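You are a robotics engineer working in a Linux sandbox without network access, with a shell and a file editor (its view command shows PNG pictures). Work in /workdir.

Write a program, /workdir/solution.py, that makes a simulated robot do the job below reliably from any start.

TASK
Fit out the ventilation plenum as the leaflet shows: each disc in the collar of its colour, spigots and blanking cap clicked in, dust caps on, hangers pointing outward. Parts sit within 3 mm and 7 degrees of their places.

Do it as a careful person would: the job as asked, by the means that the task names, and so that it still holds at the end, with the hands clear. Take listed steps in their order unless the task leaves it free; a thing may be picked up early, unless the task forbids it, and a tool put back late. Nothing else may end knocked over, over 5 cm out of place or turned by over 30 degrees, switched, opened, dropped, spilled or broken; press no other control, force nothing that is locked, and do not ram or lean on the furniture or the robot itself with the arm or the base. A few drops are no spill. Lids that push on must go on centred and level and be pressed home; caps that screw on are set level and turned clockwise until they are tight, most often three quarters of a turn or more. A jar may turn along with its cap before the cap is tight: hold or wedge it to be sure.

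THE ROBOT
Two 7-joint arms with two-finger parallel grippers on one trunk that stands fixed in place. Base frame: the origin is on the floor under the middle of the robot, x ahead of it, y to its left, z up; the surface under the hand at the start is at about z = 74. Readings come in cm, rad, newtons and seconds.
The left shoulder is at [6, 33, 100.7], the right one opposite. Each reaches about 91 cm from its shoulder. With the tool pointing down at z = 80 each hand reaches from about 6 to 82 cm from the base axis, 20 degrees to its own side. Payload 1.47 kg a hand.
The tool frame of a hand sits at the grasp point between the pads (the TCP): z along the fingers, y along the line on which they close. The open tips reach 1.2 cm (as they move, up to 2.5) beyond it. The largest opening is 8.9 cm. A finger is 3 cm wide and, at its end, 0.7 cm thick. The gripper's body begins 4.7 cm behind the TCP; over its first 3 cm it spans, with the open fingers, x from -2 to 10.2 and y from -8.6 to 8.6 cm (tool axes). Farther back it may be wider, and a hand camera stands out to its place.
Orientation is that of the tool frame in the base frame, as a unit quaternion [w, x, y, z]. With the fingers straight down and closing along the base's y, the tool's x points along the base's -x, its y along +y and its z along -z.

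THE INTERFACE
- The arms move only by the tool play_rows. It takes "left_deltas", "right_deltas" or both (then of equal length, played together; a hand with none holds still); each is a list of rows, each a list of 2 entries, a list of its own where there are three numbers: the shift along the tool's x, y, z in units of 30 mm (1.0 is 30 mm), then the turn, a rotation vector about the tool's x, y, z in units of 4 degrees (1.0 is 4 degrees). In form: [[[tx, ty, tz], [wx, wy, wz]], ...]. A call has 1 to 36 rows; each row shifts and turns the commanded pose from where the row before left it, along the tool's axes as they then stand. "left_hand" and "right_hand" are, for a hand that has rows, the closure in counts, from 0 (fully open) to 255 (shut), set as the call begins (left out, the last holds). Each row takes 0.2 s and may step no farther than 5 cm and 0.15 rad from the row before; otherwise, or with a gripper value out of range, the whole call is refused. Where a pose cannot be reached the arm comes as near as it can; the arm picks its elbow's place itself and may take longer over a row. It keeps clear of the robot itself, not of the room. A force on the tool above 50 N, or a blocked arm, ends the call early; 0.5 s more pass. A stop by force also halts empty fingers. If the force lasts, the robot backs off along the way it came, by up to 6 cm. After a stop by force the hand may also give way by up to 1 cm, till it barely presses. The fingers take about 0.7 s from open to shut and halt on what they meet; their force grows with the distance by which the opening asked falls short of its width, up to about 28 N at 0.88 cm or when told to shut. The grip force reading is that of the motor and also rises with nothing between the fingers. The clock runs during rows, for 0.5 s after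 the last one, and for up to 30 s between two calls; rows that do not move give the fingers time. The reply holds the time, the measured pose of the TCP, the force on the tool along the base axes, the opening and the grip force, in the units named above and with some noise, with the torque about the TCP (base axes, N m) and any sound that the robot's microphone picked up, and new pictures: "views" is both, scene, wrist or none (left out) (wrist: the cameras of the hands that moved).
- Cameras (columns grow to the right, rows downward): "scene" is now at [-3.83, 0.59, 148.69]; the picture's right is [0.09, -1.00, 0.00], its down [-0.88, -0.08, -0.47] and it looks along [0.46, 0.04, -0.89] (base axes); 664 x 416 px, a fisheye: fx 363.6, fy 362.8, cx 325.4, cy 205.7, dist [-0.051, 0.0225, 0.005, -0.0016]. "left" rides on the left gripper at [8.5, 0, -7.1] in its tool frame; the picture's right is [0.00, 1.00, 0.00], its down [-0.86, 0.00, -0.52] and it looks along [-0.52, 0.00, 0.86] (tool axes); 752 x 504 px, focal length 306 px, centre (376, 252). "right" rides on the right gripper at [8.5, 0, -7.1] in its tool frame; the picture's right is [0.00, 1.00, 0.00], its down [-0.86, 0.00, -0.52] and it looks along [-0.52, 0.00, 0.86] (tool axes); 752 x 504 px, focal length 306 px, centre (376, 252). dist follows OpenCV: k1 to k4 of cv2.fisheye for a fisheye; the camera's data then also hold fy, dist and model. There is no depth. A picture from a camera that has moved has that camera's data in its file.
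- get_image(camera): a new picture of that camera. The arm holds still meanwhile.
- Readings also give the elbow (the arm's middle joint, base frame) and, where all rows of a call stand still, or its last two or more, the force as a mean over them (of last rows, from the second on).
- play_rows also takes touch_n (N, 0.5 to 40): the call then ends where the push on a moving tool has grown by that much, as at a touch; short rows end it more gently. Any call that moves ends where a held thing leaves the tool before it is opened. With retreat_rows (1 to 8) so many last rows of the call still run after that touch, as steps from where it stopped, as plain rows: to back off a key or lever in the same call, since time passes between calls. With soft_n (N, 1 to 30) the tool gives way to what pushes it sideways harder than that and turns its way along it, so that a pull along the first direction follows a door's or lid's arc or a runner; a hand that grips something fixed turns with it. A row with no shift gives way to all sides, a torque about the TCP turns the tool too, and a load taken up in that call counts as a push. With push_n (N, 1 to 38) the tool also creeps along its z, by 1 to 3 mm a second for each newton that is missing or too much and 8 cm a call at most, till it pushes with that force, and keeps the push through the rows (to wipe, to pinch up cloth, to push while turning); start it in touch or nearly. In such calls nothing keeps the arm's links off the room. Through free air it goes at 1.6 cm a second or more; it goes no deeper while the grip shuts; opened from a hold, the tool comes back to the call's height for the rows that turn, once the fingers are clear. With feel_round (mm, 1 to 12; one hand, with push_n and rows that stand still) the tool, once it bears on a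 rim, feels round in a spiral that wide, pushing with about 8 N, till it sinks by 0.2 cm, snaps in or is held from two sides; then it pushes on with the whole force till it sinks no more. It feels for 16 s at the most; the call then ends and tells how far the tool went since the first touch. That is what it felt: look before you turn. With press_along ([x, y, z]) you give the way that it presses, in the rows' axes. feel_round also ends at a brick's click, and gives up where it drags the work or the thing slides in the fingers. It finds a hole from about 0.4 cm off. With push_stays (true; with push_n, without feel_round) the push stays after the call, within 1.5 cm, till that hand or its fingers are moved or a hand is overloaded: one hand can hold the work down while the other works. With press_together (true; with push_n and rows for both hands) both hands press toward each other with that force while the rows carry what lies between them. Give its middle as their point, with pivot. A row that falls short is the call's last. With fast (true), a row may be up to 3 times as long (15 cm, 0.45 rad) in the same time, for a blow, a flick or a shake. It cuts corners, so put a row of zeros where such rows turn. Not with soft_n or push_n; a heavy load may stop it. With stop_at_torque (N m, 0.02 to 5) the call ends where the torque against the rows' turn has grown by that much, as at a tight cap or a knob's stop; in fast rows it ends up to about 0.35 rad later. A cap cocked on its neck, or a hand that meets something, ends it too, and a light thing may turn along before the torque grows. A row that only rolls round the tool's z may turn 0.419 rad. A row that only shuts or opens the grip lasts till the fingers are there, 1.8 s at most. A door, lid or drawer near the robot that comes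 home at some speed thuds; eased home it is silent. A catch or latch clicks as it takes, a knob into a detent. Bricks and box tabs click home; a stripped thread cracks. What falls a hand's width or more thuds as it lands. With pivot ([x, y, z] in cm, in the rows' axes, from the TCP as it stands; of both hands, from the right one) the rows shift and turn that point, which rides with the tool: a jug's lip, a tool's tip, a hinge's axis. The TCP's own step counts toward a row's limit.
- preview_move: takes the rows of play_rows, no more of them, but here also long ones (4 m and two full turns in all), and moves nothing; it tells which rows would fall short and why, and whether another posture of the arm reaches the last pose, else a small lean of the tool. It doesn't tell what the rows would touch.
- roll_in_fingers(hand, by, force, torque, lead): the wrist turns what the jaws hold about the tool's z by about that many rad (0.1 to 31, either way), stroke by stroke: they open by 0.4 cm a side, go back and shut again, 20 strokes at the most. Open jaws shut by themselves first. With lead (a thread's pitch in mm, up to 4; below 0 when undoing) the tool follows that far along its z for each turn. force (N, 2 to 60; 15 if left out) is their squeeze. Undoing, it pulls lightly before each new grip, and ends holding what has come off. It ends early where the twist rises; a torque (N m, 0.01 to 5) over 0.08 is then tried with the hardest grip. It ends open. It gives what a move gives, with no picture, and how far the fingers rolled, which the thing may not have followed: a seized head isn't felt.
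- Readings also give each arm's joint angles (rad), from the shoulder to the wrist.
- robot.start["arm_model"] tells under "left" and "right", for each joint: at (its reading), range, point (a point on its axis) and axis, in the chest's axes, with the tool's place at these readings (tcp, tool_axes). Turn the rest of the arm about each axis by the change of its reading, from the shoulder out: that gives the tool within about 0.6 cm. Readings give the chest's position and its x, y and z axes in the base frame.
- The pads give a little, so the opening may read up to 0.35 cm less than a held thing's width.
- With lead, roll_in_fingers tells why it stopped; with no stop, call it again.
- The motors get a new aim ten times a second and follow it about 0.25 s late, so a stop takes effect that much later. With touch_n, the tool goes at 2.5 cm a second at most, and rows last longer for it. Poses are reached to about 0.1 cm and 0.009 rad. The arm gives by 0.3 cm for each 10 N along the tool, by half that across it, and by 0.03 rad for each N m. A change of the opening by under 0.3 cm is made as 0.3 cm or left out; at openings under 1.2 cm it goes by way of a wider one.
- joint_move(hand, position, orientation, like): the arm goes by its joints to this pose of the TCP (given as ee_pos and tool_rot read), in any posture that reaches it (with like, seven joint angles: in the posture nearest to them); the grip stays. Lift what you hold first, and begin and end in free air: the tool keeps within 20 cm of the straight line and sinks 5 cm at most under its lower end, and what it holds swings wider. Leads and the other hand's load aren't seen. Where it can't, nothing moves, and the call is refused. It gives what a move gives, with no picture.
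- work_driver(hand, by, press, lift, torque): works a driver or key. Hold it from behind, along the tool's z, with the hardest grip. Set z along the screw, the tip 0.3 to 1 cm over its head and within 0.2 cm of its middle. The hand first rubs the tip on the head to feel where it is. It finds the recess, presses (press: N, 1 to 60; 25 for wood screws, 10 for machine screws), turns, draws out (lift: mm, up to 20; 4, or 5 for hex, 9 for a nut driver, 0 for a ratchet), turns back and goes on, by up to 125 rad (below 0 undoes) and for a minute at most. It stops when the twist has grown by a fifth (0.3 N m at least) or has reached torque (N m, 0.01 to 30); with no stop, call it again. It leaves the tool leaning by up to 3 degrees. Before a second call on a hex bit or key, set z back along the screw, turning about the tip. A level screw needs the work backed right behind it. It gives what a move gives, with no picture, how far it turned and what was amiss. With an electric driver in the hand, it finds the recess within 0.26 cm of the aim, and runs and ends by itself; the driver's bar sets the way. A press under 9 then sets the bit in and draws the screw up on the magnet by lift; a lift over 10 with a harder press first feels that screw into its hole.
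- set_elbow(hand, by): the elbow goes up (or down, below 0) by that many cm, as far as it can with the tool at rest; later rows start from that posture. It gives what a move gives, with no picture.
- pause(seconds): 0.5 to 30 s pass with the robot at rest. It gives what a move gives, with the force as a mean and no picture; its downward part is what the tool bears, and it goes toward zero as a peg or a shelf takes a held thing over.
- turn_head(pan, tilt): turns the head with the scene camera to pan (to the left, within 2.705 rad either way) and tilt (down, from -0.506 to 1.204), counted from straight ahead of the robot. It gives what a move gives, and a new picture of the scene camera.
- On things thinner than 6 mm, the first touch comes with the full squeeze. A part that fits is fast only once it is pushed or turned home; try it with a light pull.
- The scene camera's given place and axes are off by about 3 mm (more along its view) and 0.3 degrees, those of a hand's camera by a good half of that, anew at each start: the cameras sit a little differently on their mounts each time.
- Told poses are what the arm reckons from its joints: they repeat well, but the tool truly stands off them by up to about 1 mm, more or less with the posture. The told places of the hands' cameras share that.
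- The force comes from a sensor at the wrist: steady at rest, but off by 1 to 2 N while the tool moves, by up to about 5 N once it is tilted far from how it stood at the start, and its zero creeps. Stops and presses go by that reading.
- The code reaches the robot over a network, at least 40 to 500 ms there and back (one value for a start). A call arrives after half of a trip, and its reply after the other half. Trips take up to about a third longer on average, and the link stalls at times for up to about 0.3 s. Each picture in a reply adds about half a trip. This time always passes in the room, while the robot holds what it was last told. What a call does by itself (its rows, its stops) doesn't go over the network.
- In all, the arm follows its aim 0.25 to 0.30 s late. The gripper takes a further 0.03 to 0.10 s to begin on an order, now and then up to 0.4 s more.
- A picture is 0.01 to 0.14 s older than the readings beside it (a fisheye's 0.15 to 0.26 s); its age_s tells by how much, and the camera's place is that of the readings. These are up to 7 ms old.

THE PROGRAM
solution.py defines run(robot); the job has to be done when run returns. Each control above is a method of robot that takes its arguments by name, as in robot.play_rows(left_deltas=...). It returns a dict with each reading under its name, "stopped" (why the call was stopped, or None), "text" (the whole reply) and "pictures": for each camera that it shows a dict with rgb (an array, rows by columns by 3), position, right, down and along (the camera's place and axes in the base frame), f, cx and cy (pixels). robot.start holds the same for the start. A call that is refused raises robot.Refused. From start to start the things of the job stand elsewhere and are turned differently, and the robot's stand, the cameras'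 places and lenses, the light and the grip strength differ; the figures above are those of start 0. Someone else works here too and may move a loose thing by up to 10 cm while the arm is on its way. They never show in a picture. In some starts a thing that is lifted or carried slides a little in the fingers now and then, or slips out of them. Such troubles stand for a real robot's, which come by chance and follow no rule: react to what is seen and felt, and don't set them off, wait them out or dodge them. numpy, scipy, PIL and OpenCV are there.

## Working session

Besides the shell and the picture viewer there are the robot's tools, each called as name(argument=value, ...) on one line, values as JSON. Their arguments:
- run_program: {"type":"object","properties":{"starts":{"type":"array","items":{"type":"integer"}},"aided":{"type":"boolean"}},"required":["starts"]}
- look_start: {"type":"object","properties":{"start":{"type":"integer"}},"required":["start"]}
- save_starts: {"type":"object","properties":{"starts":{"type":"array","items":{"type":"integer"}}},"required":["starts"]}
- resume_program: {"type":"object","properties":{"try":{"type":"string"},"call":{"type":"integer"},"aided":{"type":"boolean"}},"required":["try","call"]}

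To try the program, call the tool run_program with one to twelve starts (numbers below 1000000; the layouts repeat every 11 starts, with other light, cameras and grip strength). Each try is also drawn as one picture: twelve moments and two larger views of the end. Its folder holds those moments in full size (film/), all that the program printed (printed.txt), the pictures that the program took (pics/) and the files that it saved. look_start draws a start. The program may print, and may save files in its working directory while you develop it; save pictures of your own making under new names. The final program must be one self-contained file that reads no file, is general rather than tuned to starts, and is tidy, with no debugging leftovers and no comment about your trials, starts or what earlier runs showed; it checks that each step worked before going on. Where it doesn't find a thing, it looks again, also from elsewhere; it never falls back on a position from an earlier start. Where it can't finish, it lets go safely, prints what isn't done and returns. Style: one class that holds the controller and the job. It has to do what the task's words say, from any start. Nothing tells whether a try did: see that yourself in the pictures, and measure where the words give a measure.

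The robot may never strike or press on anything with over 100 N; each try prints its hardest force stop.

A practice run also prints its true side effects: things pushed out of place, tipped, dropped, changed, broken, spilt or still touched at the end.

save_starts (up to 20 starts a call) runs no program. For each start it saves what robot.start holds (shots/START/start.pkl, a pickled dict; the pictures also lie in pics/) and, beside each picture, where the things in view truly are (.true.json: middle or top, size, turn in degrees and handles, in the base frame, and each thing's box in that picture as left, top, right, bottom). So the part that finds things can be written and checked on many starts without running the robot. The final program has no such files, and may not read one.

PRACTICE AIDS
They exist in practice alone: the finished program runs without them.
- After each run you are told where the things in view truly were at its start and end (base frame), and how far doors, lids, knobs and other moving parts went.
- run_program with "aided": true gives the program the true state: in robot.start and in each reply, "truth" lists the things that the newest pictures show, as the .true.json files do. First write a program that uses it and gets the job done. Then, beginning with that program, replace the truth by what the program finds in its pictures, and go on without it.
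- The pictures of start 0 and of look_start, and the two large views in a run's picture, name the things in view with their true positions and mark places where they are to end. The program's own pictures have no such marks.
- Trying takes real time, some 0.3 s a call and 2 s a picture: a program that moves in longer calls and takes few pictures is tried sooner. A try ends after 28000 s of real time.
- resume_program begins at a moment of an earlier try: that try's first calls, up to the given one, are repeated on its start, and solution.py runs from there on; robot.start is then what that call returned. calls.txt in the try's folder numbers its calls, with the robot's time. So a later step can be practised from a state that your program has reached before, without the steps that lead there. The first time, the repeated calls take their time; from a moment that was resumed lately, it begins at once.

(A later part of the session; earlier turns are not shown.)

View /workdir/v/c.png

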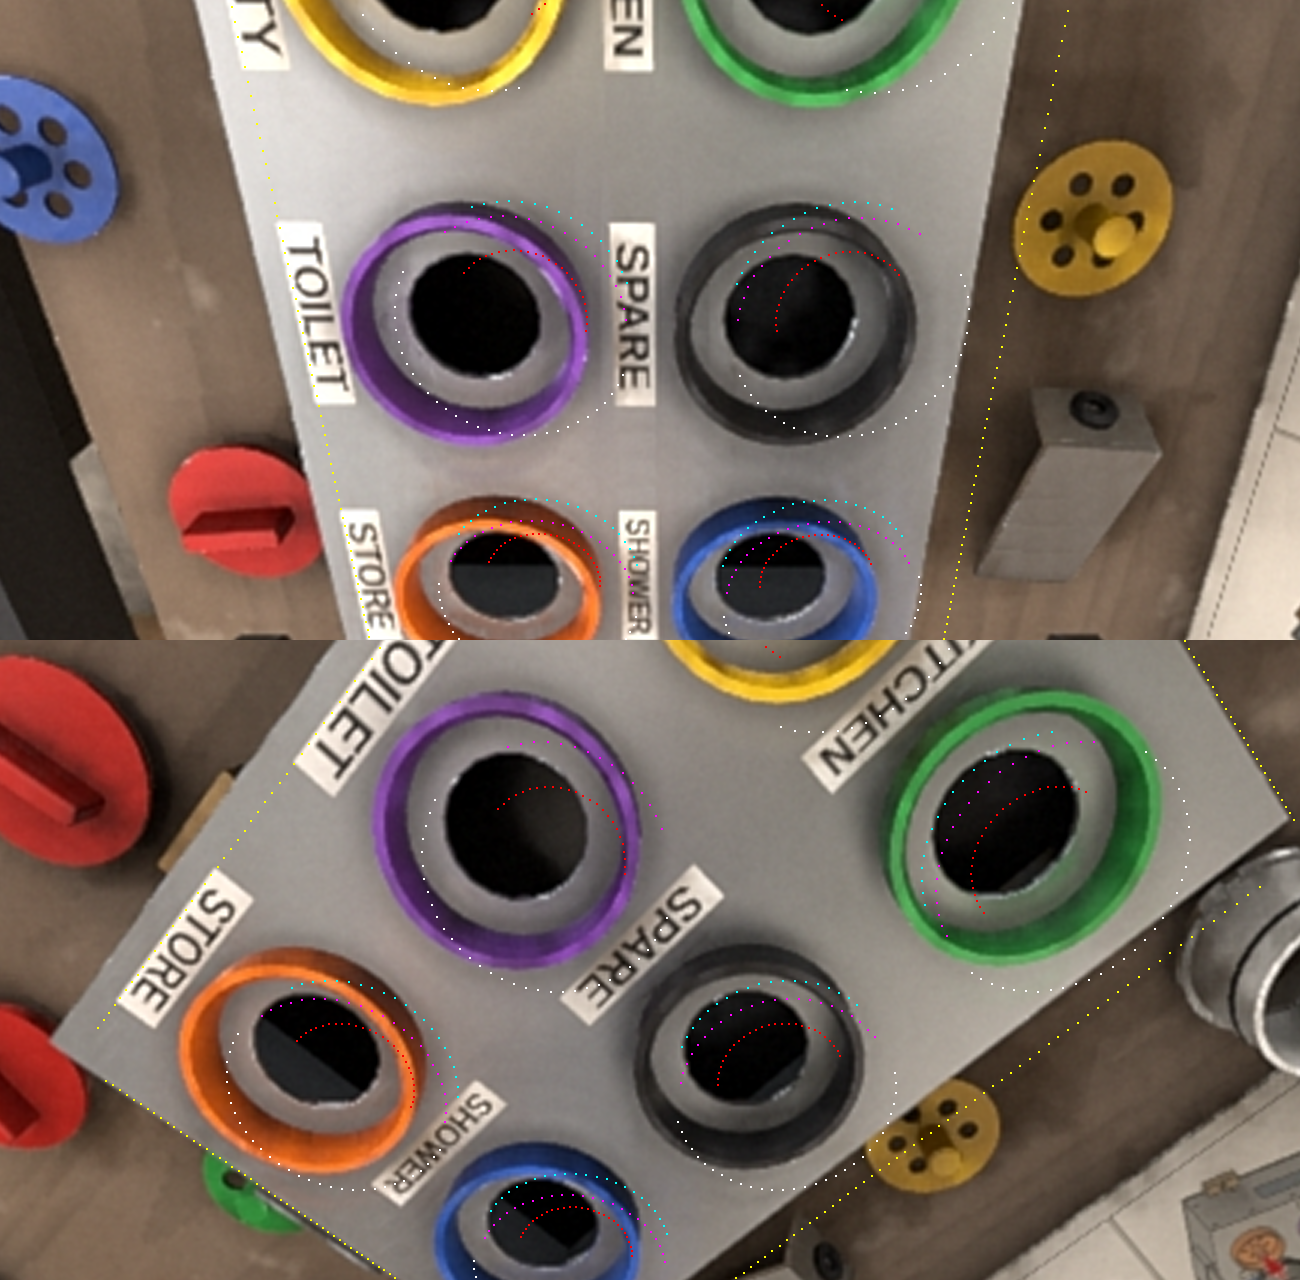

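```bash
cd /workdir && ls -la . src runs v | head -100 && cat kin.py base.py dv.py
```

```text
.:
total 80
drwxr-xr-x  8 agent agent 4096 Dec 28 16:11 .
drwxr-xr-x 22 root  root  4096 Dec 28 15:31 ..
-rw-r--r--  1 agent agent 4999 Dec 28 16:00 base.py
-rw-r--r--  1 agent agent  296 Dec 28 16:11 cal0L.npy
-rw-r--r--  1 agent agent 1796 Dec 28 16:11 dv.py
-rw-r--r--  1 agent agent 1763 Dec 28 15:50 kin.py
-rw-r--r--  1 agent agent  791 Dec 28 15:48 mg.py
-rw-r--r--  1 agent agent  402 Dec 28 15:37 mont.py
drwxr-xr-x  2 agent agent 4096 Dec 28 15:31 pics
drwxr-xr-x 16 agent agent 4096 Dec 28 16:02 runs
drwxr-xr-x 13 agent agent 4096 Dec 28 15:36 shots
-rw-r--r--  1 agent agent 8518 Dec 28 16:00 solution.py
drwxr-xr-x  2 agent agent 4096 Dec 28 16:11 src
drwxr-xr-x  3 agent agent 4096 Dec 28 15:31 start0
-rw-r--r--  1 agent agent  572 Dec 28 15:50 t1.py
-rw-r--r--  1 agent agent 3342 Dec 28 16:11 t2.py
drwxr-xr-x  2 agent agent 4096 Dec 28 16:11 v

runs:
total 64
drwxr-xr-x 16 agent agent 4096 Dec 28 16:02 .
drwxr-xr-x  8 agent agent 4096 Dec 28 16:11 ..
drwxr-xr-x  3 agent agent 4096 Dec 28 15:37 002_start1
drwxr-xr-x  4 agent agent 4096 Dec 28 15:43 003_start0
drwxr-xr-x  4 agent agent 4096 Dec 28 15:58 004_start0
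drwxr-xr-x  4 agent agent 4096 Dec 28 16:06 005_start0
drwxr-xr-x  4 agent agent 4096 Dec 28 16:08 005_start1
drwxr-xr-x  4 agent agent 4096 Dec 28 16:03 005_start10
drwxr-xr-x  4 agent agent 4096 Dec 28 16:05 005_start2
drwxr-xr-x  4 agent agent 4096 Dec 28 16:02 005_start3
drwxr-xr-x  4 agent agent 4096 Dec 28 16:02 005_start4
drwxr-xr-x  4 agent agent 4096 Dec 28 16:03 005_start5
drwxr-xr-x  4 agent agent 4096 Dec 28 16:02 005_start6
drwxr-xr-x  4 agent agent 4096 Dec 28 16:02 005_start7
drwxr-xr-x  4 agent agent 4096 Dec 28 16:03 005_start8
drwxr-xr-x  4 agent agent 4096 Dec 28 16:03 005_start9

src:
total 12
drwxr-xr-x 2 agent agent 4096 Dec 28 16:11 .
drwxr-xr-x 8 agent agent 4096 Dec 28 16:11 ..
-rw-r--r-- 1 agent agent 2126 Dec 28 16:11 00_head.py

v:
total 20836
drwxr-xr-x 2 agent agent    4096 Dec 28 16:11 .
drwxr-xr-x 8 agent agent    4096 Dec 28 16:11 ..
-rw-r--r-- 1 agent agent 3855467 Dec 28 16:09 a.png
-rw-r--r-- 1 agent agent 1701316 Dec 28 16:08 b.png
-rw-r--r-- 1 agent agent 1918292 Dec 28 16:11 c.png
-rw-r--r-- 1 agent agent 5105650 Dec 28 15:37 m_a.png
-rw-r--r-- 1 agent agent 5066018 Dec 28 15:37 m_b.png
-rw-r--r-- 1 agent agent 3668019 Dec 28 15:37 m_c.png
import numpy as np, math
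from scipy.spatial.transform import Rotation as Rot
def axrot(a,t):
    x,y,z=a;c=math.cos(t);s=math.sin(t);C=1-c
    return np.array([[c+x*x*C,x*y*C-z*s,x*z*C+y*s],[y*x*C+z*s,c+y*y*C,y*z*C-x*s],[z*x*C-y*s,z*y*C+x*s,c+z*z*C]])
def rotvec(R):
    v=np.array([R[2,1]-R[1,2],R[0,2]-R[2,0],R[1,0]-R[0,1]])/2
    s=np.linalg.norm(v);c=(np.trace(R)-1)/2
    if s<1e-6: return v if c>0 else Rot.from_matrix(R).as_rotvec()
    return v/s*math.atan2(s,c)
class Arm:
    def __init__(s,start,h):
        m=start['arm_model'][h];C=np.array(start['chest axes']).T;o=np.array(start['chest position'])
        s.at=np.array(m['at']);s.lim=np.array(m['range']);s.pt=np.array(m['point'])@C.T+o
        s.ax=np.array(m['axis'])@C.T;s.ax/=np.linalg.norm(s.ax,axis=1)[:,None]
        s.tcp=C@np.array(m['tcp'])+o;s.R=C@Rot.from_matrix(np.array(m['tool_axes']).T).as_matrix()
    def fk(s,q):
        R=np.eye(3);t=np.zeros(3);P=np.empty((7,3));A=np.empty((7,3))
        for i in range(7):
            P[i]=R@s.pt[i]+t;A[i]=R@s.ax[i]
            R=R@axrot(s.ax[i],q[i]-s.at[i]);t=P[i]-R@s.pt[i]
        return R@s.tcp+t,R@s.R,P,A
    def ik(s,p,R,q,it=60):
        q=np.array(q,float)
        for k in range(it):
            p1,R1,P,A=s.fk(q)
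            e=np.r_[(p-p1)/30,rotvec(R@R1.T)]
            J=np.r_[np.cross(A,p1-P).T/30,A.T]
            Ji=J.T@np.linalg.inv(J@J.T+1e-4*np.eye(6))
            g=np.zeros(7);g[2]=-q[2]*.5;g[4]=-q[4]*.1
            n=(np.eye(7)-Ji@J)@g*(k<it-15)
            dq=Ji@e+n
            m=np.abs(dq).max()
            if m>.4:dq*=.4/m
            q=q+dq
            q[6]=(q[6]+np.pi)%(2*np.pi)-np.pi
            q[:6]=np.clip(q[:6],s.lim[:6,0],s.lim[:6,1])
            if m<2e-4:break
        return q,np.linalg.norm(e)*30
import numpy as np, cv2, pickle, math, time
from scipy.spatial.transform import Rotation as Rot

DOWN = np.array([[-1.,0,0],[0,1,0],[0,0,-1]])
CAM_P = np.array([8.5,0,-7.1])
CAM_R = np.array([[0,1,0],[-0.856,0,-0.517],[-0.517,0,0.856]]).T
def Rz(a): return Rot.from_euler('z',a,degrees=True).as_matrix()
def Ry(a): return Rot.from_euler('y',a,degrees=True).as_matrix()
def Rx(a): return Rot.from_euler('x',a,degrees=True).as_matrix()
def q2R(q): return Rot.from_quat([q[1],q[2],q[3],q[0]]).as_matrix()
def R2q(R):
    q=Rot.from_matrix(R).as_quat(); return [float(q[3]),float(q[0]),float(q[1]),float(q[2])]
class B:
    def __init__(s,robot):
        s.r=robot; s.st=dict(robot.start); s.n=0; s.saved={}
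    def upd(s,rep):
        s.st.update(rep); s.rep=rep
        if rep.get('stopped'): print('STOP',rep['stopped'])
        return rep
    def pose(s,h): return np.array(s.st[h+'_ee_pos'],float), q2R(s.st[h+'_tool_rot'])
    def rows(s,p0,R0,p1,R1,step=4.0,rs=0.13):
        rv=Rot.from_matrix(R0.T@R1).as_rotvec()
        n=max(1,int(math.ceil(max(np.linalg.norm(p1-p0)/step,np.linalg.norm(rv)/rs))))
        out=[];R=R0
        for i in range(n):
            out.append([list(map(float,R.T@(p1-p0)/n/3)),list(map(float,np.degrees(rv)/n/4))])
            R=R@Rot.from_rotvec(rv/n).as_matrix()
        return out
    def go(s,h,p,R=None,grip=None,step=4.0,**kw):
        p0,R0=s.pose(h); R=R0 if R is None else R
        rows=s.rows(p0,R0,np.array(p,float),R,step)
        for i in range(0,len(rows),36):
            a={h+'_deltas':rows[i:i+36]}
            if grip is not None: a[h+'_hand']=grip
            rep=s.upd(s.r.play_rows(**a,**kw))
        p1,R1=s.pose(h)
        print(h,'go',np.round(p,2),'err',np.round(p1-p,2),round(np.degrees(Rot.from_matrix(R.T@R1).magnitude()),2),'F',s.st[h+'_contact_force'],'w',s.st[h+'_grip_width'],'q',np.round(s.st[h+'_joint angles'],2),'t',s.st['time_s'])
        return rep
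    def cam_at(s,h,target,dist,az,el):
        # camera looks at target from dist; az: heading of the view; el: angle from straight down
        R=Rz(az)@Ry(-(el-31.1))@DOWN
        along=R@CAM_R[:,2]
        c=np.array(target,float)-dist*along
        return c-R@CAM_P,R
    def snap(s,h,name):
        rep=s.upd(s.r.get_image(camera=h))
        p=rep['pictures'][h]
        pickle.dump(dict(pic=p,truth=rep.get('truth'),st={k:v for k,v in s.st.items() if k not in('pictures','arm_model','truth')}),open(name+'.pkl','wb'))
        cv2.imwrite(name+'.png',p['rgb'][:,:,::-1])
        return p
    def jm(s,h,p,R):
        a=Arm(s.r.start,h);p=np.array(p,float)
        sh=a.pt[0];az=math.atan2(p[1]-sh[1],p[0]-sh[0])*a.ax[0][2]
        q,e=a.ik(p,R,[az,0,0,1.5,0,1.5,0])
        try:
            s.upd(s.r.joint_move(hand=h,position=list(map(float,p)),orientation=R2q(R),like=list(map(float,q))))
        except s.r.Refused as x:
            print('REFUSED',x,e,q);return False
        p1,R1=s.pose(h)
        print(h,'jm',np.round(p,2),'err',np.round(p1-p,2),round(np.degrees(Rot.from_matrix(R.T@R1).magnitude()),2),'F',s.st[h+'_contact_force'],'q',np.round(q,2),np.round(s.st[h+'_joint angles'],2),'t',s.st['time_s'])
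        return True
    def grip(s,h,c,n=1):
        s.upd(s.r.play_rows(**{h+'_deltas':[[[0,0,0],[0,0,0]]]*n,h+'_hand':c}))
        print(h,'grip',c,s.st[h+'_grip_width'],s.st[h+'_grasp_force'],s.st['time_s'])
    def path(s,h,p,R,step=4.5,rs=0.14):
        a=Arm(s.r.start,h);p0,R0=s.pose(h);p=np.array(p,float);q0=np.array(s.st[h+'_joint angles'])
        def split(R):
            z=R[:,2];ax=np.cross([0,0,-1],z);n=np.linalg.norm(ax);sw=ax/n*math.atan2(n,-z[2]) if n>1e-9 else ax
            Q=Rot.from_rotvec(-sw).as_matrix()@R@DOWN.T
            return sw,math.atan2(Q[1,0],Q[0,0])
        s0,y0=split(R0);s1,y1=split(R)
        d=(y1-y0+np.pi)%(2*np.pi)-np.pi
        az=lambda x:math.atan2(x[1]-a.pt[0][1],x[0]-a.pt[0][0])
        j=q0[6]*a.ax[0][2]-(d-(az(p)-az(p0)))
        if abs(j)>np.pi: d+=2*np.pi*np.sign(j)
        n=max(1,int(math.ceil(max(np.linalg.norm(p-p0)/step,(abs(d)+np.linalg.norm(s1-s0))/rs))))
        P=[(p0+(p-p0)*t,Rot.from_rotvec(s0+(s1-s0)*t).as_matrix()@Rz(np.degrees(y0+d*t))@DOWN) for t in np.linspace(0,1,n+1)]
        return [[list(map(float,A[1].T@(B_[0]-A[0])/3)),list(map(float,np.degrees(rotvec(A[1].T@B_[1]))/4))] for A,B_ in zip(P,P[1:])]
    def mv(s,goals,grips={},**kw):
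        rows={h:s.path(h,*g,**({'step':9,'rs':.35} if kw.get('fast') else {})) for h,g in goals.items()};n=max(map(len,rows.values()))
        for h in rows: rows[h]+=[[[0,0,0],[0,0,0]]]*(n-len(rows[h]))
        for i in range(0,n,36):
            s.upd(s.r.play_rows(**{h+'_deltas':r[i:i+36] for h,r in rows.items()},**{h+'_hand':g for h,g in grips.items()},**kw))
        for h,(p,R) in goals.items():
            p1,R1=s.pose(h)
            print(h,'mv',n,np.round(p,2),'err',np.round(p1-p,2),round(np.degrees(Rot.from_matrix(R.T@R1).magnitude()),2),'w',s.st[h+'_grip_width'],'q',np.round(s.st[h+'_joint angles'],2),'t',s.st['time_s'])
import pickle,cv2,numpy as np
from scipy.spatial.transform import Rotation as Rot
class V:
    def __init__(s,f,d=None):
        D=pickle.load(open(f,'rb'));p=D['pic'];s.D=D;s.p=p;s.rgb=p['rgb']
        s.C0=np.array(p['position'],float);s.R0=Rot.from_matrix(np.array([p['right'],p['down'],p['along']]).T).as_matrix();s.f=p['f'];s.c=np.array([p['cx'],p['cy']])
        s.set(np.zeros(6) if d is None else d)
    def set(s,d):
        s.C=s.C0+s.R0@d[:3];s.R=s.R0@Rot.from_rotvec(d[3:6]).as_matrix()
    def proj(s,X):
        q=(np.asarray(X)-s.C)@s.R;return q[...,:2]/q[...,2:]*s.f+s.c
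    def ray(s,u):
        u=np.asarray(u,float);return np.concatenate([(u-s.c)/s.f,np.ones(u.shape[:-1]+(1,))],-1)@s.R.T
    def onz(s,u,z):
        r=s.ray(u);return s.C+r*((z-s.C[2])/r[...,2:])
    def ortho(s,x0,x1,y0,y1,z,res):
        xs=np.arange(x1,x0,-res);ys=np.arange(y1,y0,-res)
        X=np.stack(np.broadcast_arrays(xs[:,None],ys[None],z),-1);u=s.proj(X).astype(np.float32)
        return cv2.remap(s.rgb,u[...,0],u[...,1],cv2.INTER_CUBIC)
def tri(vs,us):
    A=np.zeros((3,3));b=np.zeros(3)
    for v,u in zip(vs,us):
        r=v.ray(u);r/=np.linalg.norm(r);M=np.eye(3)-np.outer(r,r);A+=M;b+=M@v.C
    X=np.linalg.solve(A,b);return X,[np.round(v.proj(X)-u,1) for v,u in zip(vs,us)]
def crop(rgb,c,w,h,S,pts=(),cols=None):
    M=np.array([[S,0,w/2-c[0]*S],[0,S,h/2-c[1]*S]]);im=cv2.warpAffine(rgb,M,(w,h),flags=cv2.INTER_CUBIC)
    for i,a in enumerate(pts):
        q=np.int32(np.round(M@[a[0],a[1],1]))
        if 0<=q[0]<w-1 and 0<=q[1]<h-1: im[q[1]:q[1]+2,q[0]:q[0]+2]=(0,255,255) if cols is None else cols[i]
    return im
def sheet(f,ims,cols):
    ims=list(ims)+[ims[0]*0]*(-len(ims)%cols)
    cv2.imwrite(f,np.vstack([np.hstack(ims[i:i+cols]) for i in range(0,len(ims),cols)])[:,:,::-1])
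```

```bash
cd /workdir && cat src/00_head.py && cat t2.py && cat mg.py && cat shots/0/pics/*scene*.true.json | head -80
```

```text
"""Fit out the ventilation plenum in the leaflet's order: hangers, discs, blanking cap, spigots, dust caps.

Parts are found by colour and measured by fitting their outlines to the hand cameras' pictures.
Grasps are planned against a height map of the bench and the arms' kinematics.
Lengths are in cm, forces in N and angles in rad, unless a name or comment says degrees.
"""
import itertools
import math
from functools import lru_cache
from types import SimpleNamespace as Record

import cv2
import numpy as np
from scipy.spatial.transform import Rotation

cv2.setNumThreads(1)


# ---------------------------------------------------------------- poses (4 x 4 matrices)

UP = np.array([0.0, 0.0, 1.0])


def pose(position=(0, 0, 0), turn=(0, 0, 0)):
    """Pose from a position and either a rotation vector or a rotation matrix."""
    turn = np.asarray(turn, float)
    T = np.eye(4)
    T[:3, :3] = turn if turn.ndim == 2 else cv2.Rodrigues(turn)[0]
    T[:3, 3] = position
    return T


def spin(axis, degrees):
    return pose(turn=np.eye(3)["xyz".index(axis)] * math.radians(degrees))


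def inverse(T):
    return pose(-T[:3, 3] @ T[:3, :3], T[:3, :3].T)


def apply(T, points):
    return np.asarray(points, float) @ T[:3, :3].T + T[:3, 3]


def lifted(T, height):
    return pose(UP * height) @ T


def turn_of(T):
    return cv2.Rodrigues(np.ascontiguousarray(T[:3, :3]))[0].ravel()


def heading(T):
    return math.degrees(math.atan2(T[1, 0], T[0, 0]))


def angle_between(a, b):
    """Degrees between two unit vectors."""
    return math.degrees(math.acos(np.clip(a @ b, -1, 1)))


def gap(A, B):
    """Level distance between the origins of two poses."""
    return float(np.linalg.norm(A[:2, 3] - B[:2, 3]))


def nudged(T, step, centre):
    """The pose shifted by step[:3] and turned by step[3:] about a centre, all in base axes."""
    return pose(centre + step[:3], step[3:]) @ pose(-centre) @ T


def unit(vectors):
    return vectors / np.maximum(np.linalg.norm(vectors, axis=-1, keepdims=True), 1e-9)


def grid(*axes):
    return np.stack(np.meshgrid(*axes, indexing="ij"), -1).reshape(-1, len(axes))
from dv import *
import glob
from scipy.optimize import least_squares
from scipy.ndimage import map_coordinates
def circ(c,r,z,n=60):
    a=np.arange(n)*2*np.pi/n
    return np.c_[c[0]+r*np.cos(a),c[1]+r*np.sin(a),np.full(n,z)],np.c_[-np.sin(a),np.cos(a),0*a]
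def line(a,b,n=30):
    a=np.array(a,float);b=np.array(b,float);t=np.linspace(.05,.95,n)[:,None]
    return a+t*(b-a),np.tile((b-a)/np.linalg.norm(b-a),(n,1))
names='x y yaw top ch px py off ro ri rh L W'.split()
p0=np.array([43.4,14.1,0,81,1.5,8.4,8.5,0.9,3.0,2.65,1.75,13.4,9.2])
def model(p,eye):
    x,y,yaw,top,ch,px,py,off,ro,ri,rh,L,W=p
    E=[]
    for i in(-.5,.5):
        for j in(-1,0,1):
            c=(off+i*px,j*py)
            for k,(r,z) in enumerate([(ro,top+ch),(ro,top),(ri,top+ch),(rh,top)]): E.append(circ(c,r,z)+(k,c))
    for a,b in(((W,-L),(W,L)),((-W,-L),(-W,L)),((W,L),(-W,L)),((W,-L),(-W,-L))): E.append(line(a+(top,),b+(top,),80)+(5,None))
    R=Rot.from_euler('z',yaw).as_matrix();o=np.array([x,y,0])
    P=np.vstack([e[0] for e in E]);T=np.vstack([e[1] for e in E]);K=np.concatenate([[e[2]]*len(e[0]) for e in E])
    ok=None
    if eye is not None:
        e_=(eye-o)@R;ok=[]
        for e in E:
            if e[2]==5: ok.append(np.ones(len(e[0]),bool));continue
            n=e[0][:,:2]-e[3];n/=np.linalg.norm(n,axis=1)[:,None];d=e_-e[0];f=(n*d[:,:2]).sum(1)/d[:,2]
            if e[2]==0: ok.append(f<-.08)
            if e[2]==1: ok.append(f>.15)
            if e[2]==2: ok.append(f>.08)
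            if e[2]==3:
                q=e[0][:,:2]+d[:,:2]/d[:,2:]*ch;ok.append((np.linalg.norm(q-e[3],axis=1)<ri-.2)&(f>0))
        ok=np.concatenate(ok)
    return P@R.T+o,T@R.T,K,ok
vs=[V(f) for f in sorted(glob.glob('runs/004_start0/L_*.pkl')+glob.glob('runs/004_start0/sleeveL*.pkl'))]
x=np.r_[p0,np.zeros(6),0,0]
for it,rng in enumerate([6,5,4,3,2,2,2]):
    obs=[]
    for v in vs:
        v.set(x[13:19]);f0=v.p['f'];v.f=f0*(1+x[19])
        P,T,K,ok=model(x[:13],v.C);u=v.proj(P);t=v.proj(P+.01*T)-u;t/=np.linalg.norm(t,axis=1)[:,None];n=t[:,::-1]*[1,-1]
        ok&=(u[:,0]>8)&(u[:,0]<744)&(u[:,1]>8)&(u[:,1]<290)
        s=np.arange(-rng-.5,rng+.6,.25);im=cv2.GaussianBlur(v.rgb.astype(np.float32),(0,0),.6)
        q=u[:,None]+n[:,None]*s[:,None];pr=np.stack([map_coordinates(im[...,c],[q[...,1],q[...,0]],order=1) for c in range(3)],-1)
        g=np.linalg.norm(pr[:,4:]-pr[:,:-4],axis=-1);k=g.argmax(1);ok&=(g.max(1)>12)&(k>0)&(k<g.shape[1]-1)
        obs.append((ok,u+n*s[2:-2][k][:,None],n))
    def res(x):
        P=model(x[:13],None)[0];r=[]
        for v,(ok,w,n) in zip(vs,obs):
            v.set(x[13:19]);v.f=v.p['f']*(1+x[19]);r.append(((v.proj(P)-w)*n).sum(1)[ok])
        return np.r_[np.concatenate(r),x[13:16]/.15,x[16:19]/.003,x[19]*1e4,x[20]]
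    o=least_squares(res,x,loss='soft_l1',f_scale=.4);x=o.x
    print(len(o.fun),np.median(abs(o.fun)).round(3),{k:round(a,3) for k,a in zip(names,x.tolist())},x[13:].round(4))
print([round(float(np.median(abs(r))),2) for r in np.split(o.fun[:-8],np.cumsum([ob[0].sum() for ob in obs])[:-1])])
np.save('cal0L.npy',x)
ims=[]
for v in [vs[6],vs[7]]:
    v.set(x[13:19]);P,T,K,ok=model(x[:13],v.C);u=v.proj(P)
    ims.append(crop(v.rgb,v.proj([43.4,14.1,81.5]),1300,640,3,u[ok],[[(255,255,255),(0,255,255),(255,0,255),(255,0,0),0,(255,255,0)][k] for k in K[ok]]))
sheet('v/c.png',ims,1)
import sys,cv2,numpy as np
# usage: mg.py out cols scale rot files...
out,cols,sc,rot=sys.argv[1],int(sys.argv[2]),float(sys.argv[3]),int(sys.argv[4])
ims=[]
for f in sys.argv[5:]:
    crop=None
    if ':' in f: f,c=f.split(':'); crop=list(map(int,c.split(',')))
    im=cv2.imread(f)
    if crop: im=im[crop[1]:crop[3],crop[0]:crop[2]]
    if rot: im=im[::-1,::-1]
    im=cv2.resize(im,None,fx=sc,fy=sc,interpolation=cv2.INTER_CUBIC if sc>1 else cv2.INTER_AREA)
    cv2.putText(im,f.split('/')[-1][:-4],(3,12),0,0.4,(0,255,255),1)
    ims.append(im)
H=max(i.shape[0] for i in ims);W=max(i.shape[1] for i in ims)
rows=(len(ims)+cols-1)//cols
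o=np.zeros((rows*H,cols*W,3),np.uint8)
for k,i in enumerate(ims): o[k//cols*H:k//cols*H+i.shape[0],k%cols*W:k%cols*W+i.shape[1]]=i
cv2.imwrite(out,o)
{"time_s": 0.0, "things": [{"name": "green restrictor disc", "centre": [40.9, -5.2, 75.1], "size": [5.0, 5.0, 2.2], "yaw": -78.0, "tilt": 0, "foot_top_z": [74.0, 76.2], "box": [359, 177, 380, 196]}, {"name": "red dust cap", "centre": [31.7, -7.2, 75.6], "size": [5.8, 5.8, 3.3], "yaw": 161.0, "tilt": 0, "foot_top_z": [74.0, 77.3], "box": [364, 207, 390, 231]}, {"name": "blue restrictor disc", "centre": [23.7, 16.4, 75.1], "size": [5.0, 5.0, 2.2], "yaw": 45.0, "tilt": 0, "foot_top_z": [74.0, 76.2], "box": [257, 234, 281, 257]}, {"name": "red dust cap", "centre": [47.5, -29.0, 75.6], "size": [5.8, 5.8, 3.3], "yaw": -21.0, "tilt": 0, "foot_top_z": [74.0, 77.3], "box": [452, 161, 473, 181]}, {"name": "yellow restrictor disc", "centre": [57.7, 14.7, 75.1], "size": [5.0, 5.0, 2.2], "yaw": -1.0, "tilt": 0, "foot_top_z": [74.0, 76.2], "box": [287, 120, 306, 128]}, {"name": "red dust cap", "centre": [32.5, 50.8, 75.6], "size": [5.8, 5.8, 3.3], "yaw": -40.0, "tilt": 0, "foot_top_z": [74.0, 77.3], "box": [135, 186, 155, 207]}, {"name": "purple restrictor disc", "centre": [67.6, 52.6, 75.1], "size": [5.0, 5.0, 2.2], "yaw": -26.0, "tilt": 0, "foot_top_z": [74.0, 76.2], "box": [173, 92, 188, 106]}, {"name": "red dust cap", "centre": [47.8, 60.8, 75.6], "size": [5.8, 5.8, 3.3], "yaw": -32.0, "tilt": 0, "foot_top_z": [74.0, 77.3], "box": [125, 139, 143, 157]}, {"name": "orange restrictor disc", "centre": [58.0, -28.5, 75.1], "size": [5.0, 5.0, 2.2], "yaw": 143.0, "tilt": 0, "foot_top_z": [74.0, 76.2], "box": [445, 132, 464, 148]}, {"name": "red dust cap", "centre": [28.1, 3.9, 75.6], "size": [5.8, 5.8, 3.3], "yaw": 5.0, "tilt": 0, "foot_top_z":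 [74.0, 77.3], "box": [314, 219, 340, 243]}, {"name": "hanger bracket", "centre": [66.6, -22.2, 74.2], "size": [3.0, 4.0, 8.5], "yaw": -66.0, "tilt": 71, "foot_top_z": [71.4, 77.0], "box": [413, 100, 446, 124]}, {"name": "hanger bracket", "centre": [58.6, 4.4, 74.2], "size": [3.0, 4.0, 8.5], "yaw": 86.0, "tilt": 71, "foot_top_z": [71.4, 77.0], "box": [319, 114, 353, 136]}, {"name": "duct spigot", "centre": [65.2, 41.2, 76.7], "size": [6.1, 6.1, 5.4], "yaw": 56.0, "tilt": 0, "foot_top_z": [74.0, 79.4], "box": [196, 84, 222, 111]}, {"name": "black blanking cap", "centre": [47.4, 46.0, 75.6], "size": [6.0, 6.0, 3.2], "yaw": -10.0, "tilt": 0, "foot_top_z": [74.0, 77.2], "box": [167, 141, 188, 161]}, {"name": "duct spigot", "centre": [59.0, 27.3, 76.7], "size": [6.1, 6.1, 5.4], "yaw": 5.0, "tilt": 0, "foot_top_z": [74.0, 79.4], "box": [238, 100, 263, 126]}, {"name": "duct spigot", "centre": [48.4, 35.0, 76.7], "size": [6.1, 6.1, 5.4], "yaw": -93.0, "tilt": 0, "foot_top_z": [74.0, 79.4], "box": [201, 130, 228, 160]}]}
```

View /workdir/start0/pics/000_scene.png

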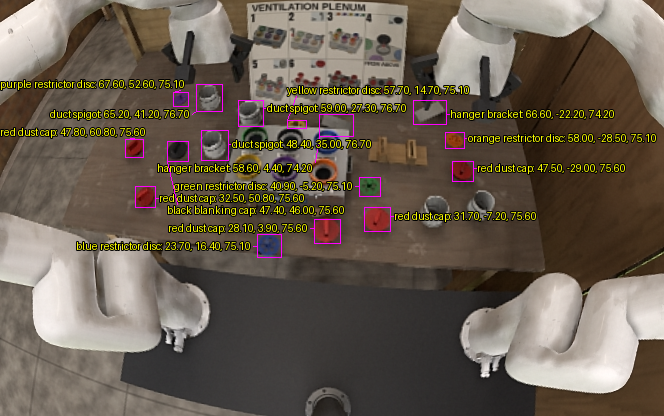

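```bash
cd /workdir && ls runs/004_start0 runs/003_start0 runs/005_start0 && sed -i 's/p0=np.array(\[43.4,14.1,0,81,1.5,8.4,8.5,0.9,3.0,2.65,1.75,13.4,9.2\])/p0=np.array([42.4,14.2,0,81,1.5,8.4,8.5,0.8,3.0,2.65,1.75,13.4,9.2])/' t2.py && time python t2.py
```

```text
runs/003_start0:
calls.txt
film
film.png
h1a.pkl
h1a.png
h1b.pkl
h1b.png
h1c.pkl
h1c.png
h1d.pkl
h1d.png
leaf0.pkl
leaf0.png
leaf1.pkl
leaf1.png
leaf2.pkl
leaf2.png
leaf3.pkl
leaf3.png
leaf4.pkl
leaf4.png
leaf5.pkl
leaf5.png
leaf_all.pkl
leaf_all.png
pics
pl_left.pkl
pl_left.png
pl_left2.pkl
pl_left2.png
pl_right.pkl
pl_right.png
pl_top.pkl
pl_top.png
printed.txt
solution.py
sp.pkl
sp.png

runs/004_start0:
L_t180.pkl
L_t180.png
L_t270.pkl
L_t270.png
L_t315.pkl
L_t315.png
L_t45.pkl
L_t45.png
L_t90.pkl
L_t90.png
L_v180.pkl
L_v180.png
L_v270.pkl
L_v270.png
L_v315.pkl
L_v315.png
L_v45.pkl
L_v45.png
L_v90.pkl
L_v90.png
calls.txt
cap_a.pkl
cap_a.png
cap_at.pkl
cap_at.png
cap_b.pkl
cap_b.png
cap_own.pkl
cap_own.png
cap_pre.pkl
cap_pre.png
disc_a.pkl
disc_a.png
disc_at.pkl
disc_at.png
disc_b.pkl
disc_b.png
disc_own.pkl
disc_own.png
disc_pre.pkl
disc_pre.png
film
film.png
g_open_a.pkl
g_open_a.png
g_open_a2.pkl
g_open_a2.png
g_open_b.pkl
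g_open_b.png
g_open_b2.pkl
g_open_b2.png
hang_a.pkl
hang_a.png
hang_at.pkl
hang_at.png
hang_b.pkl
hang_b.png
hang_own.pkl
hang_own.png
hang_pre.pkl
hang_pre.png
pics
printed.txt
sleeveL_side.pkl
sleeveL_side.png
sleeveL_top.pkl
sleeveL_top.png
solution.py

runs/005_start0:
calls.txt
disc_a.pkl
disc_a.png
disc_at.pkl
disc_at.png
disc_b.pkl
disc_b.png
disc_c.pkl
disc_c.png
disc_own.pkl
disc_own.png
disc_pre.pkl
disc_pre.png
disc_shut.pkl
disc_shut.png
film
film.png
hang_a.pkl
hang_a.png
hang_at.pkl
hang_at.png
hang_b.pkl
hang_b.png
hang_c.pkl
hang_c.png
hang_own.pkl
hang_own.png
hang_pre.pkl
hang_pre.png
hang_shut.pkl
hang_shut.png
pics
printed.txt
s_l0.pkl
s_l0.png
s_l1.pkl
s_l1.png
s_l2.pkl
s_l2.png
s_r0.pkl
s_r0.png
s_r1.pkl
s_r1.png
s_r2.pkl
s_r2.png
solution.py
5620 0.707 {'x': 42.561, 'y': 14.169, 'yaw': -0.005, 'top': 81.455, 'ch': 1.302, 'px': 8.302, 'py': 8.471, 'off': 0.461, 'ro': 2.919, 'ri': 2.812, 'rh': 1.719, 'L': 13.401, 'W': 9.151} [ 0.0737  0.0983 -0.3664  0.0015  0.      0.0064  0.      0.    ]
5984 0.668 {'x': 42.565, 'y': 14.166, 'yaw': -0.005, 'top': 81.488, 'ch': 1.354, 'px': 8.27, 'py': 8.439, 'off': 0.406, 'ro': 2.91, 'ri': 2.928, 'rh': 1.702, 'L': 13.427, 'W': 9.169} [ 0.186   0.0922 -0.4563  0.0011 -0.0034  0.0063  0.      0.    ]
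5965 0.535 {'x': 42.563, 'y': 14.164, 'yaw': -0.006, 'top': 81.496, 'ch': 1.297, 'px': 8.248, 'py': 8.436, 'off': 0.392, 'ro': 2.937, 'ri': 2.952, 'rh': 1.701, 'L': 13.425, 'W': 9.165} [ 0.1922  0.1034 -0.4596  0.0015 -0.0036  0.0061  0.      0.    ]
5814 0.477 {'x': 42.563, 'y': 14.165, 'yaw': -0.006, 'top': 81.498, 'ch': 1.227, 'px': 8.238, 'py': 8.442, 'off': 0.379, 'ro': 2.971, 'ri': 2.965, 'rh': 1.702, 'L': 13.427, 'W': 9.167} [ 0.1869  0.1036 -0.4614  0.0016 -0.0034  0.0064  0.      0.    ]
5696 0.416 {'x': 42.564, 'y': 14.166, 'yaw': -0.006, 'top': 81.503, 'ch': 1.158, 'px': 8.247, 'py': 8.455, 'off': 0.373, 'ro': 2.999, 'ri': 2.962, 'rh': 1.709, 'L': 13.43, 'W': 9.169} [ 0.2016  0.0934 -0.4706  0.0013 -0.0039  0.0061  0.      0.    ]
5698 0.405 {'x': 42.563, 'y': 14.165, 'yaw': -0.006, 'top': 81.501, 'ch': 1.162, 'px': 8.26, 'py': 8.468, 'off': 0.369, 'ro': 3.014, 'ri': 2.973, 'rh': 1.716, 'L': 13.436, 'W': 9.173} [ 0.2007  0.0734 -0.483   0.0006 -0.0039  0.0061  0.      0.    ]
5683 0.328 {'x': 42.563, 'y': 14.162, 'yaw': -0.006, 'top': 81.497, 'ch': 1.233, 'px': 8.274, 'py': 8.48, 'off': 0.362, 'ro': 3.025, 'ri': 2.998, 'rh': 1.721, 'L': 13.441, 'W': 9.176} [ 1.901e-01  5.510e-02 -4.938e-01 -1.000e-04 -3.600e-03  6.300e-03
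  0.000e+00  0.000e+00]
[0.25, 0.26, 0.45, 0.31, 0.35, 0.3, 0.26, 0.29, 0.74, 0.31, 0.52, 0.67]
real	0m4.097s
user	0m6.600s
sys	0m0.176s
```

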